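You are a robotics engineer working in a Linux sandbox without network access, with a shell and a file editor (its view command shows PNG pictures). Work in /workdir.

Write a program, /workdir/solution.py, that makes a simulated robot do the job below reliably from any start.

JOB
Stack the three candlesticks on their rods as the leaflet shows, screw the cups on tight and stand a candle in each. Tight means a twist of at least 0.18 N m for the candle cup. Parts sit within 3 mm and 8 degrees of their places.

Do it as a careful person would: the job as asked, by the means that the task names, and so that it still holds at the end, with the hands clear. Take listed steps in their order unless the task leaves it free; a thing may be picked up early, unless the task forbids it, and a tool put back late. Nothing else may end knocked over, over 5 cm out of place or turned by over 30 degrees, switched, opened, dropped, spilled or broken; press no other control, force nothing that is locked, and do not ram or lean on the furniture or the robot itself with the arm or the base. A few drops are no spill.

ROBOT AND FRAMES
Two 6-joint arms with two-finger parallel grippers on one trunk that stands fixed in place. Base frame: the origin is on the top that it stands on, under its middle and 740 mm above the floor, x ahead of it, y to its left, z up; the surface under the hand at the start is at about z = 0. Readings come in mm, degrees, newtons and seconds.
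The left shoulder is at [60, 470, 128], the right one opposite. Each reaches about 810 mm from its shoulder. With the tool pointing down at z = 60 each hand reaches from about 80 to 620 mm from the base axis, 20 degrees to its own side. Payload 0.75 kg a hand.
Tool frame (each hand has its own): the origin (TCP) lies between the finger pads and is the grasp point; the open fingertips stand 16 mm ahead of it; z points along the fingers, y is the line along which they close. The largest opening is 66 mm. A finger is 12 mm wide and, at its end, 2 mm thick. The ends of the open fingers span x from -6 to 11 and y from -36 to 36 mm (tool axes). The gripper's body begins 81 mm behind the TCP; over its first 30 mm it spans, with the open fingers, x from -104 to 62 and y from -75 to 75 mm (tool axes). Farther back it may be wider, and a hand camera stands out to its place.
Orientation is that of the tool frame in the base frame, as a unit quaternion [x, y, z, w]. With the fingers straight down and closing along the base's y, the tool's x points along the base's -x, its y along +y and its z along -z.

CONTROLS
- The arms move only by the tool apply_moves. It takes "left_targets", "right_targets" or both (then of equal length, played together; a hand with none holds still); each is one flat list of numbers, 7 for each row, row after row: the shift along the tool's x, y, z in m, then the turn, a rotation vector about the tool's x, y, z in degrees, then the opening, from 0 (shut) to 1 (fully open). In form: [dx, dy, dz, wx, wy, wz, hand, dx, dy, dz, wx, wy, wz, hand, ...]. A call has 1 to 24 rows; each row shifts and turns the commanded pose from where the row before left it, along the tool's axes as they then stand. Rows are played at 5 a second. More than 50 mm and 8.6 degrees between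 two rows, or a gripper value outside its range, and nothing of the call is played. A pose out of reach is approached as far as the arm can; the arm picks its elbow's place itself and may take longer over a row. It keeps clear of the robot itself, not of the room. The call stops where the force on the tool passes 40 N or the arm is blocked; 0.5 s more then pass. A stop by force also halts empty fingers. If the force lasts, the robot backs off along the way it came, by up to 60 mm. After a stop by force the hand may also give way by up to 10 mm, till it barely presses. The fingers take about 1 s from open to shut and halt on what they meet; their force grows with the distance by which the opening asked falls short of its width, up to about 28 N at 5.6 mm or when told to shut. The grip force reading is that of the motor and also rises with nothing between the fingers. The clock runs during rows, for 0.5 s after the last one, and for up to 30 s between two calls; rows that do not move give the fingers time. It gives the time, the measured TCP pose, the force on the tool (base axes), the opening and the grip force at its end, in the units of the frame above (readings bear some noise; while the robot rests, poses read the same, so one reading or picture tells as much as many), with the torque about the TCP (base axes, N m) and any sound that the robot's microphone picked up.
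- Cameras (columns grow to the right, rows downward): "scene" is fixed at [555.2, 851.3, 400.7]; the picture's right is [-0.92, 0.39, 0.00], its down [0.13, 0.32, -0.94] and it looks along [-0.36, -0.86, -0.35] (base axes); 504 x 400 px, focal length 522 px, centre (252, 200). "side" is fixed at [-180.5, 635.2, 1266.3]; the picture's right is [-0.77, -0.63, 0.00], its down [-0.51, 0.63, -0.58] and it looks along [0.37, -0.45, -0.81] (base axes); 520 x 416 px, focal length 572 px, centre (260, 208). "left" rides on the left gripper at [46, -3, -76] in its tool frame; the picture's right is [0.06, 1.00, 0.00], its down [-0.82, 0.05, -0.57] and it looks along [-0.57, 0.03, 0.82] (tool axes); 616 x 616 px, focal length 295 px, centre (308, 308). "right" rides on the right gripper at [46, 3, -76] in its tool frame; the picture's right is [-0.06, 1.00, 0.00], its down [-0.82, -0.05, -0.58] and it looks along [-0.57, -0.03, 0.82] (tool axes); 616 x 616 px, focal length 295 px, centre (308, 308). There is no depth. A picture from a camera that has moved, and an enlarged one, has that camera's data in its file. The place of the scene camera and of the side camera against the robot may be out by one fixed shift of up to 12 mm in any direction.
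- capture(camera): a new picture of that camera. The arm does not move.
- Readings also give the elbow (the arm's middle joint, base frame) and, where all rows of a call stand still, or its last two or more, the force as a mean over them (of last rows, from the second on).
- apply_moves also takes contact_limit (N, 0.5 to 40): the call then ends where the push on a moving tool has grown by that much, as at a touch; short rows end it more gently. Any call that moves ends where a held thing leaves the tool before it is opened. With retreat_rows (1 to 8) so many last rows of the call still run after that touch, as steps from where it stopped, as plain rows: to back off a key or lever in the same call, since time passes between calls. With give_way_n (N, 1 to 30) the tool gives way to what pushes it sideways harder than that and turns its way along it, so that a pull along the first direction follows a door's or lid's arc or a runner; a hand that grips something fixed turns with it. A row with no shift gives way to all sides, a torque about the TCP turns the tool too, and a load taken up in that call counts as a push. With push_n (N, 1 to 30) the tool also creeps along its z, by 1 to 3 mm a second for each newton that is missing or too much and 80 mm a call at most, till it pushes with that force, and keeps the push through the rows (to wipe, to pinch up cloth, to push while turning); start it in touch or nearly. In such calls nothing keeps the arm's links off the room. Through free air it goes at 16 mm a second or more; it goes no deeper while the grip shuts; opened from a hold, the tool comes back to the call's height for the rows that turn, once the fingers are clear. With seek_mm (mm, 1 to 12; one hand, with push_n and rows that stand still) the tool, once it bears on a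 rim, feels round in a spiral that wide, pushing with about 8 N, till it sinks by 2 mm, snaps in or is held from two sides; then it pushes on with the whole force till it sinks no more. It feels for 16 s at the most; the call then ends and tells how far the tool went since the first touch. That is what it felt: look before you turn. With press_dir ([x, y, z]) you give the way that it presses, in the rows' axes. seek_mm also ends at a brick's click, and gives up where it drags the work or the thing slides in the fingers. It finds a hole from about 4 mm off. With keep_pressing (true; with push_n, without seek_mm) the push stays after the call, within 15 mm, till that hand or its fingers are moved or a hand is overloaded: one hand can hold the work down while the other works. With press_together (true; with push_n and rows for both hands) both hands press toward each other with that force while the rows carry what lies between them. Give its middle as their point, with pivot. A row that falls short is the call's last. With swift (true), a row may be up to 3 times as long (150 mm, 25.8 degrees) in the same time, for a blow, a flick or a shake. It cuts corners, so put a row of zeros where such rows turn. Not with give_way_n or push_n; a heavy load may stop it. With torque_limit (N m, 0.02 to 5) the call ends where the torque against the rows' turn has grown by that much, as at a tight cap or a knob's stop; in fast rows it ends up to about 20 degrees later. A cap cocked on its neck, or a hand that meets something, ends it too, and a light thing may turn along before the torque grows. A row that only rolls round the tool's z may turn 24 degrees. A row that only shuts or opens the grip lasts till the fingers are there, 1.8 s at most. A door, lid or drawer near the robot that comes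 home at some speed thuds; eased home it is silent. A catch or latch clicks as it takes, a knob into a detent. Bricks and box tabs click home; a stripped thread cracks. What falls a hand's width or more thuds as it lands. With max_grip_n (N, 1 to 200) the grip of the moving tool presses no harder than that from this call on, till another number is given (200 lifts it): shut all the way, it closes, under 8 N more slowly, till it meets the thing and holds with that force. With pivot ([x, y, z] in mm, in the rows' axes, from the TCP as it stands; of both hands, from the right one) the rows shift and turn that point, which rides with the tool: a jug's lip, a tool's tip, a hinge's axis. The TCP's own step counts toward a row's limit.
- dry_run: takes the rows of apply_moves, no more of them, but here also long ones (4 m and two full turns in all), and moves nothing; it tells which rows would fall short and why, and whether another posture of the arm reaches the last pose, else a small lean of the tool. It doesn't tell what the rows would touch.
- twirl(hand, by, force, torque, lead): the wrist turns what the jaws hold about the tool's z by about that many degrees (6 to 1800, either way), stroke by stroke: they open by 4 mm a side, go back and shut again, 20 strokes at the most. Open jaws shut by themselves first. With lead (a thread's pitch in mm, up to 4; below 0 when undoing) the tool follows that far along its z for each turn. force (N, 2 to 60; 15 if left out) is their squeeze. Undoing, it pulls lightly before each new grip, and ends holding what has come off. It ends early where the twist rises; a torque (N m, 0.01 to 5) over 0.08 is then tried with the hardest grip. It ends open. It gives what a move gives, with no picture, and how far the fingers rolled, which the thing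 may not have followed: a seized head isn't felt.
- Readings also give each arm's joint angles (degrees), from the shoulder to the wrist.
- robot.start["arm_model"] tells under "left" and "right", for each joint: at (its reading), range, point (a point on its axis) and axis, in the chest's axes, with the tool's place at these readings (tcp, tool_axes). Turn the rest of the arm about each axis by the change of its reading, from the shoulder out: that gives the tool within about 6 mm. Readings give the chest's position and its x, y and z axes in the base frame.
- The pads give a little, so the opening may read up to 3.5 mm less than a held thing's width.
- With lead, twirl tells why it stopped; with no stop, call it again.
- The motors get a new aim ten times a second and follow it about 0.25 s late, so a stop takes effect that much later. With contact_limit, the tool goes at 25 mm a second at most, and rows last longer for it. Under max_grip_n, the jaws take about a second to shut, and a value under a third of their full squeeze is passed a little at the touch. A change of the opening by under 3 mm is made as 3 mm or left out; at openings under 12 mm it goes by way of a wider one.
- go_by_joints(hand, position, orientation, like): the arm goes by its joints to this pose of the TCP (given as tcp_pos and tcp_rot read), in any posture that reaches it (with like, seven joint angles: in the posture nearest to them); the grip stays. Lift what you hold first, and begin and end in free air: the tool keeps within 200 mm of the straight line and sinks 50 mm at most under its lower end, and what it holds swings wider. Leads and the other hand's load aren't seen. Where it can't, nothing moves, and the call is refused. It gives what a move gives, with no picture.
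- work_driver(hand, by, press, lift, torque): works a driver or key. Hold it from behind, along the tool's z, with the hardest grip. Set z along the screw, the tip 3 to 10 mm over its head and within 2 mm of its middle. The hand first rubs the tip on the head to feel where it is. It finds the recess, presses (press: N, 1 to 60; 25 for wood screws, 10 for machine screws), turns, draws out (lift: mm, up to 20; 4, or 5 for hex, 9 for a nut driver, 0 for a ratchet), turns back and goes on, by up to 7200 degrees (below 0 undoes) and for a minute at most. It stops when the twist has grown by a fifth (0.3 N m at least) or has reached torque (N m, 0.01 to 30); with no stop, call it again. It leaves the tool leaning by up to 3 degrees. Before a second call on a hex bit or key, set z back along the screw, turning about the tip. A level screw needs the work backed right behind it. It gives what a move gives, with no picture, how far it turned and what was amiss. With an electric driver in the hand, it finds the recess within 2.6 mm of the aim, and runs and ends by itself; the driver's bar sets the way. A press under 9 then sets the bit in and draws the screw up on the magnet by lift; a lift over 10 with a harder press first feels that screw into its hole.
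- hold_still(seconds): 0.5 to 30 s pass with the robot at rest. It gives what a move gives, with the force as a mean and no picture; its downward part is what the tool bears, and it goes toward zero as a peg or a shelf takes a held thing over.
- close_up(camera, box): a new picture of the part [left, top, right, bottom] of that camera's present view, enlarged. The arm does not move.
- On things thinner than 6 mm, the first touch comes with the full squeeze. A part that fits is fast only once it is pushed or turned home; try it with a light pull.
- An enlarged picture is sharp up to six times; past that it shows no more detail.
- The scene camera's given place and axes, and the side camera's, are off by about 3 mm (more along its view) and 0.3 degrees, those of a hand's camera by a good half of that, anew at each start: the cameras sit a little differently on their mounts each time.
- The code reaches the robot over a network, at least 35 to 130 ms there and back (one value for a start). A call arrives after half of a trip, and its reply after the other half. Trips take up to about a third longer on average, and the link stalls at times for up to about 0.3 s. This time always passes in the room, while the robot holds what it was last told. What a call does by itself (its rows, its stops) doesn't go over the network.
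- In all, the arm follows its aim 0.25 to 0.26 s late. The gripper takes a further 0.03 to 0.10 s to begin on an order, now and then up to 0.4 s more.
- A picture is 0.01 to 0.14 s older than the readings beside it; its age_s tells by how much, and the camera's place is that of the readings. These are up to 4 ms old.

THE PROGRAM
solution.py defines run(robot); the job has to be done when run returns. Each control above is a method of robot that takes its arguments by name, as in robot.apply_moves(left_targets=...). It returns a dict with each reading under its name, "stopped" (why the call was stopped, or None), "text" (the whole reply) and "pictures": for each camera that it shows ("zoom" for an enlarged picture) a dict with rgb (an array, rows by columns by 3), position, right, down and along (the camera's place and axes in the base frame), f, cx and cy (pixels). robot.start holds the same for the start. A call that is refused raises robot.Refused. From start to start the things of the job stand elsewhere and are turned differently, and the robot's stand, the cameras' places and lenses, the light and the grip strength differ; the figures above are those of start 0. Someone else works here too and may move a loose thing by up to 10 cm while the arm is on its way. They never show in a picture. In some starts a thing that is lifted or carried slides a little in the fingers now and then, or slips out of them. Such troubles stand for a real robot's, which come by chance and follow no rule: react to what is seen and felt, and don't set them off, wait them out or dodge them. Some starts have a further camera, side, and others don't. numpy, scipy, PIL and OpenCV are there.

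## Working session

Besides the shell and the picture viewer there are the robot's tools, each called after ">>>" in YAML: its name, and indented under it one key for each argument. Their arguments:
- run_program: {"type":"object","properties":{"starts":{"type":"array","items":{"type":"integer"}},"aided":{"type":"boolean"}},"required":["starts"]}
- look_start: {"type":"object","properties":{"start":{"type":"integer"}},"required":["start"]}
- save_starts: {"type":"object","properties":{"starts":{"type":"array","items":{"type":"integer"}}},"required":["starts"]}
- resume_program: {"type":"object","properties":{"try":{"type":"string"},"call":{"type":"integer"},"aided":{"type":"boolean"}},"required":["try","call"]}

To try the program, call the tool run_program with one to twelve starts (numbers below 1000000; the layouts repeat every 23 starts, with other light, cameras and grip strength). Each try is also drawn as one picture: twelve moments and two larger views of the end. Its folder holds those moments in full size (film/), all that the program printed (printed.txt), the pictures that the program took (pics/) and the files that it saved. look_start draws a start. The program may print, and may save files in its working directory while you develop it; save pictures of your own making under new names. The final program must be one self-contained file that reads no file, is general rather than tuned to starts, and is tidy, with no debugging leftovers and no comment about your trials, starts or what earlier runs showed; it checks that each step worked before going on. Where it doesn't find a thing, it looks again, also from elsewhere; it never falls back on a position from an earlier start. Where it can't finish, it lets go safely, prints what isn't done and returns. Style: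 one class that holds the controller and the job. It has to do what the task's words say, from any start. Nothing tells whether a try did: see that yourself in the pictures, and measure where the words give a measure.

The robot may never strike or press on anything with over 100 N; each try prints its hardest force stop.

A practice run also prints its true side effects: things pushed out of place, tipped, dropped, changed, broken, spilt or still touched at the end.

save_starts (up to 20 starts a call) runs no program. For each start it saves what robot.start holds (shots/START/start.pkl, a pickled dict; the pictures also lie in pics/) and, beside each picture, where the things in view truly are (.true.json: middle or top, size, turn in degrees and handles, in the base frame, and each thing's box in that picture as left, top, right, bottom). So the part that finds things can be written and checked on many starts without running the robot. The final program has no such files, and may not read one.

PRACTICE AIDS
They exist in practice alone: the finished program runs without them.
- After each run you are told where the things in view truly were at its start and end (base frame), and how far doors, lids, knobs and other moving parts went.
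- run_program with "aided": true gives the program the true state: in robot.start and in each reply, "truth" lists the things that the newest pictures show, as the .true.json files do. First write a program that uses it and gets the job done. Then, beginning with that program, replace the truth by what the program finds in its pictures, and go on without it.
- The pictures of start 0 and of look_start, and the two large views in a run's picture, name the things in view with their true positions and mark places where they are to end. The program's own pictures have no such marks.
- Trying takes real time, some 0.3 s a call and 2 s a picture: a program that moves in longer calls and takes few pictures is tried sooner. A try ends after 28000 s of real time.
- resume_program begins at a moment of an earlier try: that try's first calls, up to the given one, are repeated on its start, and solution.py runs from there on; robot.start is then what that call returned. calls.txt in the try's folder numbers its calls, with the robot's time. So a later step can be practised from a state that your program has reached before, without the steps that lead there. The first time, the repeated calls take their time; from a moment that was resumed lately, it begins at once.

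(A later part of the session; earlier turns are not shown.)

>>> run_program:
  starts: [117,118,119,122,124,125,127,129,130,131]

```text
start 117: the program ran to its end; ended at 1430 s after 993 calls; force stops 0; side effects: none; picture: runs/034_start117/film.png
truly, at the start (base frame, mm): candlestick plank middle [315.0, -65.0, 97.0], turned -90.0 degrees; bell foot middle [449.0, -95.0, 21.0], turned -156.0 degrees; large bead middle [263.0, -580.0, 16.0], turned 1.0 degrees; turned disc middle [195.0, -397.0, 15.0], turned -126.0 degrees; drip plate middle [385.0, -308.0, 14.0], turned 87.0 degrees; dinner candle middle [205.0, -498.0, 52.0], turned 176.0 degrees; bell foot middle [413.0, 3.0, 21.0], turned 49.0 degrees; turned spool middle [156.0, -205.0, 22.0], turned -110.0 degrees; large bead middle [154.0, 299.0, 17.0], turned 156.0 degrees; turned disc middle [372.0, 379.0, 15.0], turned -165.0 degrees; small bead middle [451.0, 304.0, 20.0], turned 37.0 degrees; drip plate middle [225.0, 61.0, 14.0], turned -95.0 degrees; dinner candle middle [294.0, -299.0, 52.0], turned -33.0 degrees; bell foot middle [218.0, 188.0, 21.0], turned 83.0 degrees; large bead middle [180.0, -62.0, 25.0], turned -15.0 degrees; turned disc middle [197.0, 379.0, 15.0], turned 20.0 degrees
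truly, at the end (base frame, mm): candlestick plank middle [318.0, -70.0, 97.0], turned -94.0 degrees; bell foot middle [311.0, -170.0, 53.0], turned 84.0 degrees; large bead middle [319.0, -70.0, 115.0], turned -20.0 degrees; turned disc middle [311.0, -170.0, 103.0], turned 119.0 degrees; drip plate middle [311.0, -170.0, 114.0], turned 21.0 degrees; dinner candle middle [318.0, -71.0, 235.0], turned 41.0 degrees; bell foot middle [318.0, -70.0, 53.0], turned 33.0 degrees; turned spool middle [318.0, -70.0, 82.0], turned 141.0 degrees; large bead middle [326.0, 29.0, 81.0], turned -112.0 degrees; turned disc middle [325.0, 30.0, 103.0], turned 159.0 degrees; small bead middle [318.0, -71.0, 153.0], turned -5.0 degrees; drip plate middle [319.0, -71.0, 169.0], turned -140.0 degrees; dinner candle middle [311.0, -170.0, 180.0], turned -4.0 degrees; bell foot middle [326.0, 29.0, 53.0], turned 88.0 degrees; large bead middle [311.0, -170.0, 81.0], turned -66.0 degrees; turned disc middle [318.0, -71.0, 137.0], turned -148.0 degrees
Setback: a foot was not where it had been.

start 118: the program ran to its end; ended at 1558 s after 1022 calls; force stops 0; side effects: none; picture: runs/034_start118/film.png
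truly, at the start (base frame, mm): candlestick plank middle [348.0, -96.0, 97.0], turned 179.0 degrees; bell foot middle [269.0, -501.0, 21.0], turned 79.0 degrees; large bead middle [315.0, -185.0, 25.0], turned -76.0 degrees; turned disc middle [163.0, -297.0, 13.0], turned -57.0 degrees; drip plate middle [442.0, -257.0, 14.0], turned -24.0 degrees; dinner candle middle [346.0, -527.0, 43.0], turned 147.0 degrees; bell foot middle [256.0, 37.0, 21.0], turned -19.0 degrees; turned spool middle [271.0, -261.0, 26.0], turned -118.0 degrees; large bead middle [308.0, 309.0, 25.0], turned -2.0 degrees; turned disc middle [217.0, 339.0, 15.0], turned 47.0 degrees; small bead middle [267.0, 115.0, 20.0], turned -127.0 degrees; drip plate middle [473.0, 301.0, 14.0], turned -150.0 degrees; dinner candle middle [468.0, -411.0, 52.0], turned 77.0 degrees; bell foot middle [172.0, 87.0, 21.0], turned 71.0 degrees; large bead middle [503.0, 199.0, 25.0], turned 67.0 degrees; turned disc middle [423.0, 389.0, 14.0], turned -19.0 degrees
truly, at the end (base frame, mm): candlestick plank middle [349.0, -98.0, 97.0], turned 177.0 degrees; bell foot middle [449.0, -103.0, 53.0], turned -155.0 degrees; large bead middle [449.0, -103.0, 81.0], turned -70.0 degrees; turned disc middle [449.0, -103.0, 103.0], turned -147.0 degrees; drip plate middle [449.0, -103.0, 114.0], turned 52.0 degrees; dinner candle middle [249.0, -93.0, 180.0], turned -124.0 degrees; bell foot middle [349.0, -98.0, 53.0], turned 10.0 degrees; turned spool middle [349.0, -98.0, 82.0], turned -98.0 degrees; large bead middle [249.0, -93.0, 81.0], turned -33.0 degrees; turned disc middle [249.0, -93.0, 103.0], turned 98.0 degrees; small bead middle [348.0, -98.0, 153.0], turned -171.0 degrees; drip plate middle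 [349.0, -98.0, 169.0], turned -175.0 degrees; dinner candle middle [448.0, -103.0, 180.0], turned 137.0 degrees; bell foot middle [249.0, -93.0, 53.0], turned 108.0 degrees; large bead middle [348.0, -98.0, 115.0], turned 32.0 degrees; turned disc middle [348.0, -99.0, 137.0], turned -157.0 degrees
Setback: there is no way to bring a large bead to its rod.
Setback: there is no way to bring a large bead to its rod.
Setback: there is no way to bring a large bead to its rod.
Setback: there is no way to bring a large bead to its rod.

start 119: the program ran to its end; ended at 1576 s after 1060 calls; force stops 0; side effects: none; picture: runs/034_start119/film.png
truly, at the start (base frame, mm): candlestick plank middle [229.0, -79.0, 96.0], turned 161.0 degrees; bell foot middle [378.0, -524.0, 19.0], turned 63.0 degrees; large bead middle [465.0, -252.0, 25.0], turned 4.0 degrees; turned disc middle [414.0, -385.0, 15.0], turned -144.0 degrees; drip plate middle [244.0, -221.0, 14.0], turned -110.0 degrees; dinner candle middle [287.0, -361.0, 52.0], turned 60.0 degrees; bell foot middle [524.0, 202.0, 20.0], turned 74.0 degrees; turned spool middle [460.0, -126.0, 26.0], turned -13.0 degrees; large bead middle [342.0, 48.0, 25.0], turned 165.0 degrees; turned disc middle [251.0, 378.0, 15.0], turned -114.0 degrees; small bead middle [415.0, 378.0, 20.0], turned -176.0 degrees; drip plate middle [468.0, 78.0, 14.0], turned 89.0 degrees; dinner candle middle [173.0, -227.0, 52.0], turned -79.0 degrees; bell foot middle [297.0, 162.0, 21.0], turned -96.0 degrees; large bead middle [379.0, 164.0, 25.0], turned -94.0 degrees; turned disc middle [156.0, 316.0, 11.0], turned 119.0 degrees
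truly, at the end (base frame, mm): candlestick plank middle [255.0, -63.0, 96.0], turned 150.0 degrees; bell foot middle [342.0, -113.0, 53.0], turned -95.0 degrees; large bead middle [341.0, -114.0, 81.0], turned -29.0 degrees; turned disc middle [341.0, -114.0, 103.0], turned -73.0 degrees; drip plate middle [341.0, -114.0, 114.0], turned -126.0 degrees; dinner candle middle [253.0, -63.0, 234.0], turned 113.0 degrees; bell foot middle [256.0, -63.0, 52.0], turned -26.0 degrees; turned spool middle [255.0, -63.0, 81.0], turned -75.0 degrees; large bead middle [255.0, -63.0, 114.0], turned 111.0 degrees; turned disc middle [168.0, -12.0, 101.0], turned 64.0 degrees; small bead middle [255.0, -63.0, 152.0], turned 91.0 degrees; drip plate middle [169.0, -12.0, 112.0], turned 41.0 degrees; dinner candle middle [340.0, -114.0, 180.0], turned -102.0 degrees; bell foot middle [170.0, -12.0, 51.0], turned 132.0 degrees; large bead middle [169.0, -13.0, 79.0], turned -154.0 degrees; turned disc middle [254.0, -63.0, 136.0], turned -121.0 degrees
Setback: a foot slipped out of the left hand.
Setback: a plate slipped out of the left hand.
Setback: a plate was not where it had been.

start 122: the program ran to its end; ended at 1508 s after 1009 calls; force stops 0; side effects: none; picture: runs/034_start122/film.png
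truly, at the start (base frame, mm): candlestick plank middle [287.0, -77.0, 96.0], turned 176.0 degrees; bell foot middle [214.0, -318.0, 21.0], turned 43.0 degrees; large bead middle [233.0, -624.0, 16.0], turned -59.0 degrees; turned disc middle [415.0, -476.0, 15.0], turned -70.0 degrees; drip plate middle [413.0, -335.0, 14.0], turned 71.0 degrees; dinner candle middle [179.0, -223.0, 52.0], turned 115.0 degrees; bell foot middle [435.0, 24.0, 21.0], turned 92.0 degrees; turned spool middle [187.0, -400.0, 26.0], turned -108.0 degrees; large bead middle [442.0, 310.0, 25.0], turned 82.0 degrees; turned disc middle [223.0, 38.0, 15.0], turned 107.0 degrees; small bead middle [264.0, 326.0, 20.0], turned 11.0 degrees; drip plate middle [199.0, 174.0, 14.0], turned 36.0 degrees; dinner candle middle [319.0, -390.0, 52.0], turned -154.0 degrees; bell foot middle [328.0, 152.0, 21.0], turned 81.0 degrees; large bead middle [509.0, 188.0, 25.0], turned -81.0 degrees; turned disc middle [158.0, 346.0, 12.0], turned 54.0 degrees
truly, at the end (base frame, mm): candlestick plank middle [286.0, -77.0, 96.0], turned 175.0 degrees; bell foot middle [385.0, -85.0, 53.0], turned 4.0 degrees; large bead middle [385.0, -84.0, 81.0], turned -171.0 degrees; turned disc middle [385.0, -85.0, 103.0], turned 1.0 degrees; drip plate middle [385.0, -84.0, 114.0], turned 84.0 degrees; dinner candle middle [185.0, -69.0, 178.0], turned 138.0 degrees; bell foot middle [286.0, -77.0, 52.0], turned 90.0 degrees; turned spool middle [286.0, -77.0, 81.0], turned 155.0 degrees; large bead middle [186.0, -68.0, 79.0], turned 28.0 degrees; turned disc middle [285.0, -76.0, 136.0], turned 121.0 degrees; small bead middle [285.0, -76.0, 152.0], turned 41.0 degrees; drip plate middle [186.0, -68.0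, 112.0], turned -4.0 degrees; dinner candle middle [285.0, -77.0, 234.0], turned -177.0 degrees; bell foot middle [186.0, -68.0, 51.0], turned 21.0 degrees; large bead middle [285.0, -77.0, 114.0], turned -134.0 degrees; turned disc middle [186.0, -68.0, 101.0], turned 158.0 degrees
Setback: a large bead was not where it had been.

start 124: the program ran to its end; ended at 1423 s after 999 calls; force stops 0; side effects: none; picture: runs/034_start124/film.png
truly, at the start (base frame, mm): candlestick plank middle [315.0, -65.0, 97.0], turned -90.0 degrees; bell foot middle [439.0, -67.0, 21.0], turned 43.0 degrees; large bead middle [213.0, -185.0, 25.0], turned -99.0 degrees; turned disc middle [165.0, -93.0, 13.0], turned -145.0 degrees; drip plate middle [358.0, -525.0, 11.0], turned 144.0 degrees; dinner candle middle [395.0, -138.0, 52.0], turned 99.0 degrees; bell foot middle [446.0, 245.0, 21.0], turned 39.0 degrees; turned spool middle [227.0, -329.0, 26.0], turned 179.0 degrees; large bead middle [348.0, 197.0, 25.0], turned -87.0 degrees; turned disc middle [486.0, 160.0, 15.0], turned -131.0 degrees; small bead middle [366.0, 124.0, 20.0], turned 125.0 degrees; drip plate middle [493.0, 56.0, 14.0], turned 85.0 degrees; dinner candle middle [199.0, -466.0, 52.0], turned -86.0 degrees; bell foot middle [256.0, 226.0, 21.0], turned -62.0 degrees; large bead middle [153.0, -10.0, 16.0], turned 125.0 degrees; turned disc middle [399.0, 339.0, 15.0], turned -4.0 degrees
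truly, at the end (base frame, mm): candlestick plank middle [313.0, -65.0, 97.0], turned -89.0 degrees; bell foot middle [314.0, -165.0, 53.0], turned -24.0 degrees; large bead middle [313.0, -65.0, 115.0], turned -90.0 degrees; turned disc middle [314.0, -164.0, 103.0], turned 100.0 degrees; drip plate middle [314.0, -164.0, 114.0], turned -92.0 degrees; dinner candle middle [314.0, -165.0, 180.0], turned -28.0 degrees; bell foot middle [311.0, 35.0, 53.0], turned 41.0 degrees; turned spool middle [313.0, -64.0, 82.0], turned -134.0 degrees; large bead middle [312.0, 35.0, 81.0], turned -62.0 degrees; turned disc middle [313.0, -65.0, 137.0], turned -167.0 degrees; small bead middle [313.0, -65.0, 153.0], turned 144.0 degrees; drip plate middle [311.0, 35.0, 114.0], turned 55.0 degrees; dinner candle middle [313.0, -65.0, 235.0], turned -169.0 degrees; bell foot middle [312.0, -65.0, 53.0], turned -84.0 degrees; large bead middle [314.0, -164.0, 81.0], turned -24.0 degrees; turned disc middle [312.0, 35.0, 103.0], turned -34.0 degrees
Setback: a foot was not where it had been.

start 125: the program ran to its end; ended at 1386 s after 955 calls; force stops 0; side effects: none; picture: runs/034_start125/film.png
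truly, at the start (base frame, mm): candlestick plank middle [298.0, -100.0, 97.0], turned -88.0 degrees; bell foot middle [203.0, -130.0, 21.0], turned 19.0 degrees; large bead middle [423.0, -483.0, 25.0], turned -76.0 degrees; turned disc middle [499.0, -369.0, 15.0], turned -163.0 degrees; drip plate middle [414.0, -356.0, 14.0], turned 51.0 degrees; dinner candle middle [275.0, -429.0, 52.0], turned -39.0 degrees; bell foot middle [173.0, 105.0, 21.0], turned 79.0 degrees; turned spool middle [167.0, -343.0, 26.0], turned -56.0 degrees; large bead middle [410.0, 25.0, 25.0], turned -38.0 degrees; turned disc middle [379.0, 368.0, 11.0], turned 37.0 degrees; small bead middle [450.0, 304.0, 20.0], turned 112.0 degrees; drip plate middle [340.0, 275.0, 14.0], turned 150.0 degrees; dinner candle middle [495.0, -275.0, 52.0], turned -146.0 degrees; bell foot middle [161.0, 17.0, 21.0], turned 63.0 degrees; large bead middle [196.0, -60.0, 25.0], turned -88.0 degrees; turned disc middle [160.0, 288.0, 15.0], turned -178.0 degrees
truly, at the end (base frame, mm): candlestick plank middle [302.0, -101.0, 97.0], turned -89.0 degrees; bell foot middle [304.0, -202.0, 53.0], turned -116.0 degrees; large bead middle [301.0, -101.0, 115.0], turned -12.0 degrees; turned disc middle [303.0, -201.0, 103.0], turned -130.0 degrees; drip plate middle [303.0, -201.0, 114.0], turned 93.0 degrees; dinner candle middle [302.0, -102.0, 235.0], turned -55.0 degrees; bell foot middle [300.0, -2.0, 53.0], turned 146.0 degrees; turned spool middle [302.0, -101.0, 82.0], turned -49.0 degrees; large bead middle [300.0, -2.0, 81.0], turned 14.0 degrees; turned disc middle [302.0, -102.0, 137.0], turned -127.0 degrees; small bead middle [302.0, -102.0, 153.0], turned 91.0 degrees; drip plate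 middle [301.0, -1.0, 114.0], turned 122.0 degrees; dinner candle middle [303.0, -202.0, 180.0], turned -109.0 degrees; bell foot middle [301.0, -101.0, 53.0], turned -21.0 degrees; large bead middle [303.0, -201.0, 81.0], turned -98.0 degrees; turned disc middle [301.0, -2.0, 103.0], turned -119.0 degrees
Setback: a foot was not where it had been.

start 127: the program ran to its end; ended at 2827 s after 1788 calls; force stops 0; side effects: none; picture: runs/034_start127/film.png
truly, at the start (base frame, mm): candlestick plank middle [275.0, -34.0, 96.0], turned -1.0 degrees; bell foot middle [211.0, -513.0, 21.0], turned -58.0 degrees; large bead middle [505.0, -337.0, 25.0], turned 19.0 degrees; turned disc middle [175.0, -257.0, 15.0], turned 81.0 degrees; drip plate middle [184.0, -154.0, 14.0], turned 42.0 degrees; dinner candle middle [459.0, -433.0, 52.0], turned -137.0 degrees; bell foot middle [359.0, 137.0, 21.0], turned 37.0 degrees; turned spool middle [340.0, -383.0, 26.0], turned 44.0 degrees; large bead middle [227.0, 78.0, 25.0], turned -115.0 degrees; turned disc middle [466.0, 339.0, 15.0], turned 41.0 degrees; small bead middle [486.0, 40.0, 20.0], turned 170.0 degrees; drip plate middle [332.0, 397.0, 12.0], turned 21.0 degrees; dinner candle middle [248.0, -339.0, 52.0], turned -27.0 degrees; bell foot middle [235.0, 391.0, 20.0], turned -163.0 degrees; large bead middle [156.0, 360.0, 25.0], turned -144.0 degrees; turned disc middle [427.0, 230.0, 15.0], turned 151.0 degrees
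truly, at the end (base frame, mm): candlestick plank middle [270.0, -48.0, 96.0], turned 0.0 degrees; bell foot middle [370.0, -48.0, 53.0], turned 29.0 degrees; large bead middle [369.0, -49.0, 81.0], turned -159.0 degrees; turned disc middle [369.0, -49.0, 103.0], turned 127.0 degrees; drip plate middle [370.0, -49.0, 114.0], turned 99.0 degrees; dinner candle middle [459.0, -433.0, 52.0], turned -137.0 degrees; bell foot middle [170.0, -47.0, 51.0], turned -68.0 degrees; turned spool middle [270.0, -48.0, 81.0], turned -140.0 degrees; large bead middle [270.0, -48.0, 114.0], turned -106.0 degrees; turned disc middle [269.0, -48.0, 136.0], turned -2.0 degrees; small bead middle [270.0, -48.0, 152.0], turned 125.0 degrees; drip plate middle [169.0, -48.0, 112.0], turned -74.0 degrees; dinner candle middle [248.0, -339.0, 52.0], turned -27.0 degrees; bell foot middle [270.0, -48.0, 52.0], turned -3.0 degrees; large bead middle [170.0, -47.0, 79.0], turned -136.0 degrees; turned disc middle [170.0, -48.0, 101.0], turned 92.0 degrees
Setback: the left hand met something.
Setback: no loose cup was found.
Setback: no loose cup was found.
Setback: no loose cup was found.
Setback: no loose cup was found.
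Setback: no loose cup was found.
Setback: no loose cup was found.
Setback: no loose cup was found.
Setback: no loose cup was found.
Setback: no loose cup was found.
Setback: no loose cup was found.
Setback: no loose cup was found.
Setback: no loose cup was found.
Setback: no loose cup was found.
Setback: no loose cup was found.
Not done: 1 of 3 in the step 'cup'.
Not done: 3 of 3 in the step 'candle'.

start 129: the program ran to its end; ended at 1808 s after 1194 calls; force stops 0; side effects: none; picture: runs/034_start129/film.png
truly, at the start (base frame, mm): candlestick plank middle [315.0, -15.0, 97.0], turned -90.0 degrees; bell foot middle [321.0, -212.0, 21.0], turned -81.0 degrees; large bead middle [177.0, -35.0, 25.0], turned 31.0 degrees; turned disc middle [166.0, -311.0, 14.0], turned -75.0 degrees; drip plate middle [433.0, -74.0, 14.0], turned 117.0 degrees; dinner candle middle [469.0, -270.0, 52.0], turned 141.0 degrees; bell foot middle [223.0, 61.0, 21.0], turned 177.0 degrees; turned spool middle [465.0, -419.0, 26.0], turned -119.0 degrees; large bead middle [341.0, 422.0, 25.0], turned -142.0 degrees; turned disc middle [504.0, 268.0, 15.0], turned -31.0 degrees; small bead middle [221.0, 390.0, 20.0], turned -4.0 degrees; drip plate middle [321.0, 197.0, 14.0], turned 5.0 degrees; dinner candle middle [226.0, -520.0, 11.0], turned 0.0 degrees; bell foot middle [370.0, 331.0, 21.0], turned -93.0 degrees; large bead middle [252.0, 556.0, 16.0], turned 75.0 degrees; turned disc middle [155.0, 310.0, 11.0], turned -114.0 degrees
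truly, at the end (base frame, mm): candlestick plank middle [310.0, -35.0, 97.0], turned -115.0 degrees; bell foot middle [269.0, -125.0, 53.0], turned -127.0 degrees; large bead middle [269.0, -125.0, 81.0], turned -38.0 degrees; turned disc middle [268.0, -126.0, 103.0], turned 120.0 degrees; drip plate middle [269.0, -126.0, 114.0], turned 93.0 degrees; dinner candle middle [352.0, 57.0, 180.0], turned 157.0 degrees; bell foot middle [311.0, -34.0, 53.0], turned 163.0 degrees; turned spool middle [311.0, -35.0, 82.0], turned -97.0 degrees; large bead middle [311.0, -35.0, 115.0], turned 174.0 degrees; turned disc middle [352.0, 57.0, 103.0], turned -71.0 degrees; small bead middle [311.0, -34.0, 153.0], turned 158.0 degrees; drip plate middle [310.0, -35.0, 169.0], turned -41.0 degrees; dinner candle middle [310.0, -35.0, 235.0], turned 160.0 degrees; bell foot middle [352.0, 56.0, 53.0], turned -130.0 degrees; large bead middle [352.0, 57.0, 81.0], turned -65.0 degrees; turned disc middle [310.0, -34.0, 137.0], turned 2.0 degrees
Setback: a foot was not where it had been.
Setback: a plate slipped out of the right hand.
Setback: a rod was not where it had been.

start 130: the program ran to its end; ended at 1288 s after 889 calls; force stops 2, the hardest at 44 N; side effects: none; picture: runs/034_start130/film.png
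truly, at the start (base frame, mm): candlestick plank middle [318.0, 7.0, 97.0], turned -173.0 degrees; bell foot middle [483.0, -145.0, 21.0], turned 71.0 degrees; large bead middle [198.0, -385.0, 25.0], turned 1.0 degrees; turned disc middle [190.0, -242.0, 15.0], turned 80.0 degrees; drip plate middle [455.0, -379.0, 14.0], turned 160.0 degrees; dinner candle middle [493.0, -227.0, 52.0], turned 132.0 degrees; bell foot middle [324.0, 246.0, 21.0], turned -7.0 degrees; turned spool middle [270.0, -151.0, 26.0], turned -100.0 degrees; large bead middle [397.0, 416.0, 25.0], turned 125.0 degrees; turned disc middle [185.0, 132.0, 15.0], turned 31.0 degrees; small bead middle [184.0, 449.0, 11.0], turned 172.0 degrees; drip plate middle [496.0, 324.0, 14.0], turned -45.0 degrees; dinner candle middle [116.0, -150.0, 11.0], turned -89.0 degrees; bell foot middle [312.0, 399.0, 21.0], turned -168.0 degrees; large bead middle [491.0, 236.0, 25.0], turned 65.0 degrees; turned disc middle [160.0, 228.0, 12.0], turned -82.0 degrees
truly, at the end (base frame, mm): candlestick plank middle [299.0, 31.0, 97.0], turned -165.0 degrees; bell foot middle [203.0, 4.0, 53.0], turned -178.0 degrees; large bead middle [203.0, 5.0, 81.0], turned -102.0 degrees; turned disc middle [203.0, 5.0, 103.0], turned 91.0 degrees; drip plate middle [455.0, -379.0, 14.0], turned 160.0 degrees; dinner candle middle [493.0, -227.0, 52.0], turned 132.0 degrees; bell foot middle [299.0, 31.0, 53.0], turned 6.0 degrees; turned spool middle [299.0, 31.0, 82.0], turned -44.0 degrees; large bead middle [396.0, 58.0, 81.0], turned 80.0 degrees; turned disc middle [300.0, 31.0, 137.0], turned 76.0 degrees; small bead middle [193.0, 447.0, 13.0], turned 154.0 degrees; drip plate middle [496.0, 324.0, 14.0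], turned -45.0 degrees; dinner candle middle [116.0, -150.0, 11.0], turned -89.0 degrees; bell foot middle [396.0, 57.0, 53.0], turned 169.0 degrees; large bead middle [300.0, 31.0, 115.0], turned 69.0 degrees; turned disc middle [395.0, 58.0, 103.0], turned -47.0 degrees
Setback: the left hand met something.
Setback: the left hand met something.
Setback: the left hand met something.
Setback: the left hand met something.
Setback: the left hand met something.
Setback: the left hand met something.
Setback: the left hand met something.
Setback: the left hand met something.
Setback: the fingers missed a small bead.
Setback: a small bead slipped out of the left hand.
Not done: 1 of 1 in the step 'small bead'.
Not done: 3 of 3 in the step 'plate'.
Not done: 3 of 3 in the step 'cup'.
Not done: 3 of 3 in the step 'candle'.

start 131: the program ran to its end; ended at 1424 s after 967 calls; force stops 0; side effects: none; picture: runs/034_start131/film.png
truly, at the start (base frame, mm): candlestick plank middle [315.0, -65.0, 97.0], turned -90.0 degrees; bell foot middle [489.0, -379.0, 21.0], turned -120.0 degrees; large bead middle [234.0, -308.0, 25.0], turned -141.0 degrees; turned disc middle [187.0, -104.0, 15.0], turned 128.0 degrees; drip plate middle [430.0, -269.0, 14.0], turned 81.0 degrees; dinner candle middle [172.0, -217.0, 52.0], turned -166.0 degrees; bell foot middle [408.0, -92.0, 21.0], turned 16.0 degrees; turned spool middle [224.0, -398.0, 26.0], turned -165.0 degrees; large bead middle [153.0, 208.0, 17.0], turned -76.0 degrees; turned disc middle [482.0, 228.0, 15.0], turned 178.0 degrees; small bead middle [395.0, 382.0, 20.0], turned -82.0 degrees; drip plate middle [231.0, 256.0, 14.0], turned 114.0 degrees; dinner candle middle [327.0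, -292.0, 52.0], turned 101.0 degrees; bell foot middle [228.0, 402.0, 17.0], turned 44.0 degrees; large bead middle [203.0, 135.0, 25.0], turned -121.0 degrees; turned disc middle [465.0, 365.0, 15.0], turned -180.0 degrees
truly, at the end (base frame, mm): candlestick plank middle [317.0, -61.0, 97.0], turned -88.0 degrees; bell foot middle [317.0, -62.0, 53.0], turned -54.0 degrees; large bead middle [318.0, -61.0, 115.0], turned -149.0 degrees; drip plate middle [320.0, -161.0, 114.0], turned 14.0 degrees; dinner candle middle [314.0, 38.0, 180.0], turned 167.0 degrees; bell foot middle [320.0, -161.0, 53.0], turned 47.0 degrees; turned spool middle [318.0, -61.0, 82.0], turned -44.0 degrees; large bead middle [315.0, 38.0, 81.0], turned 34.0 degrees; turned disc middle [317.0, -62.0, 137.0], turned 141.0 degrees; small bead middle [318.0, -62.0, 153.0], turned -126.0 degrees; drip plate middle [318.0, -62.0, 169.0], turned 81.0 degrees; dinner candle middle [320.0, -162.0, 180.0], turned 124.0 degrees; bell foot middle [315.0, 38.0, 53.0], turned -149.0 degrees; large bead middle [320.0, -161.0, 81.0], turned -168.0 degrees; turned disc middle [314.0, 39.0, 103.0], turned 142.0 degrees; drip plate middle [314.0, 38.0, 114.0], turned 70.0 degrees
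```

```bash
cd /workdir && ls runs | tail -15 && wc -l src/*
```

```text
032_start93
032_start96
032_start97
032_start98
033_start107
034_start117
034_start118
034_start119
034_start122
034_start124
034_start125
034_start127
034_start129
034_start130
034_start131
  273 src/10_head.py
   62 src/20_model.py
  111 src/25_motion.py
  313 src/30_vision.py
  131 src/40_survey.py
  124 src/45_map.py
  247 src/50_plan.py
  147 src/55_find.py
  385 src/60_handle.py
   83 src/70_job.py
    5 src/90_run.py
 1881 total
```

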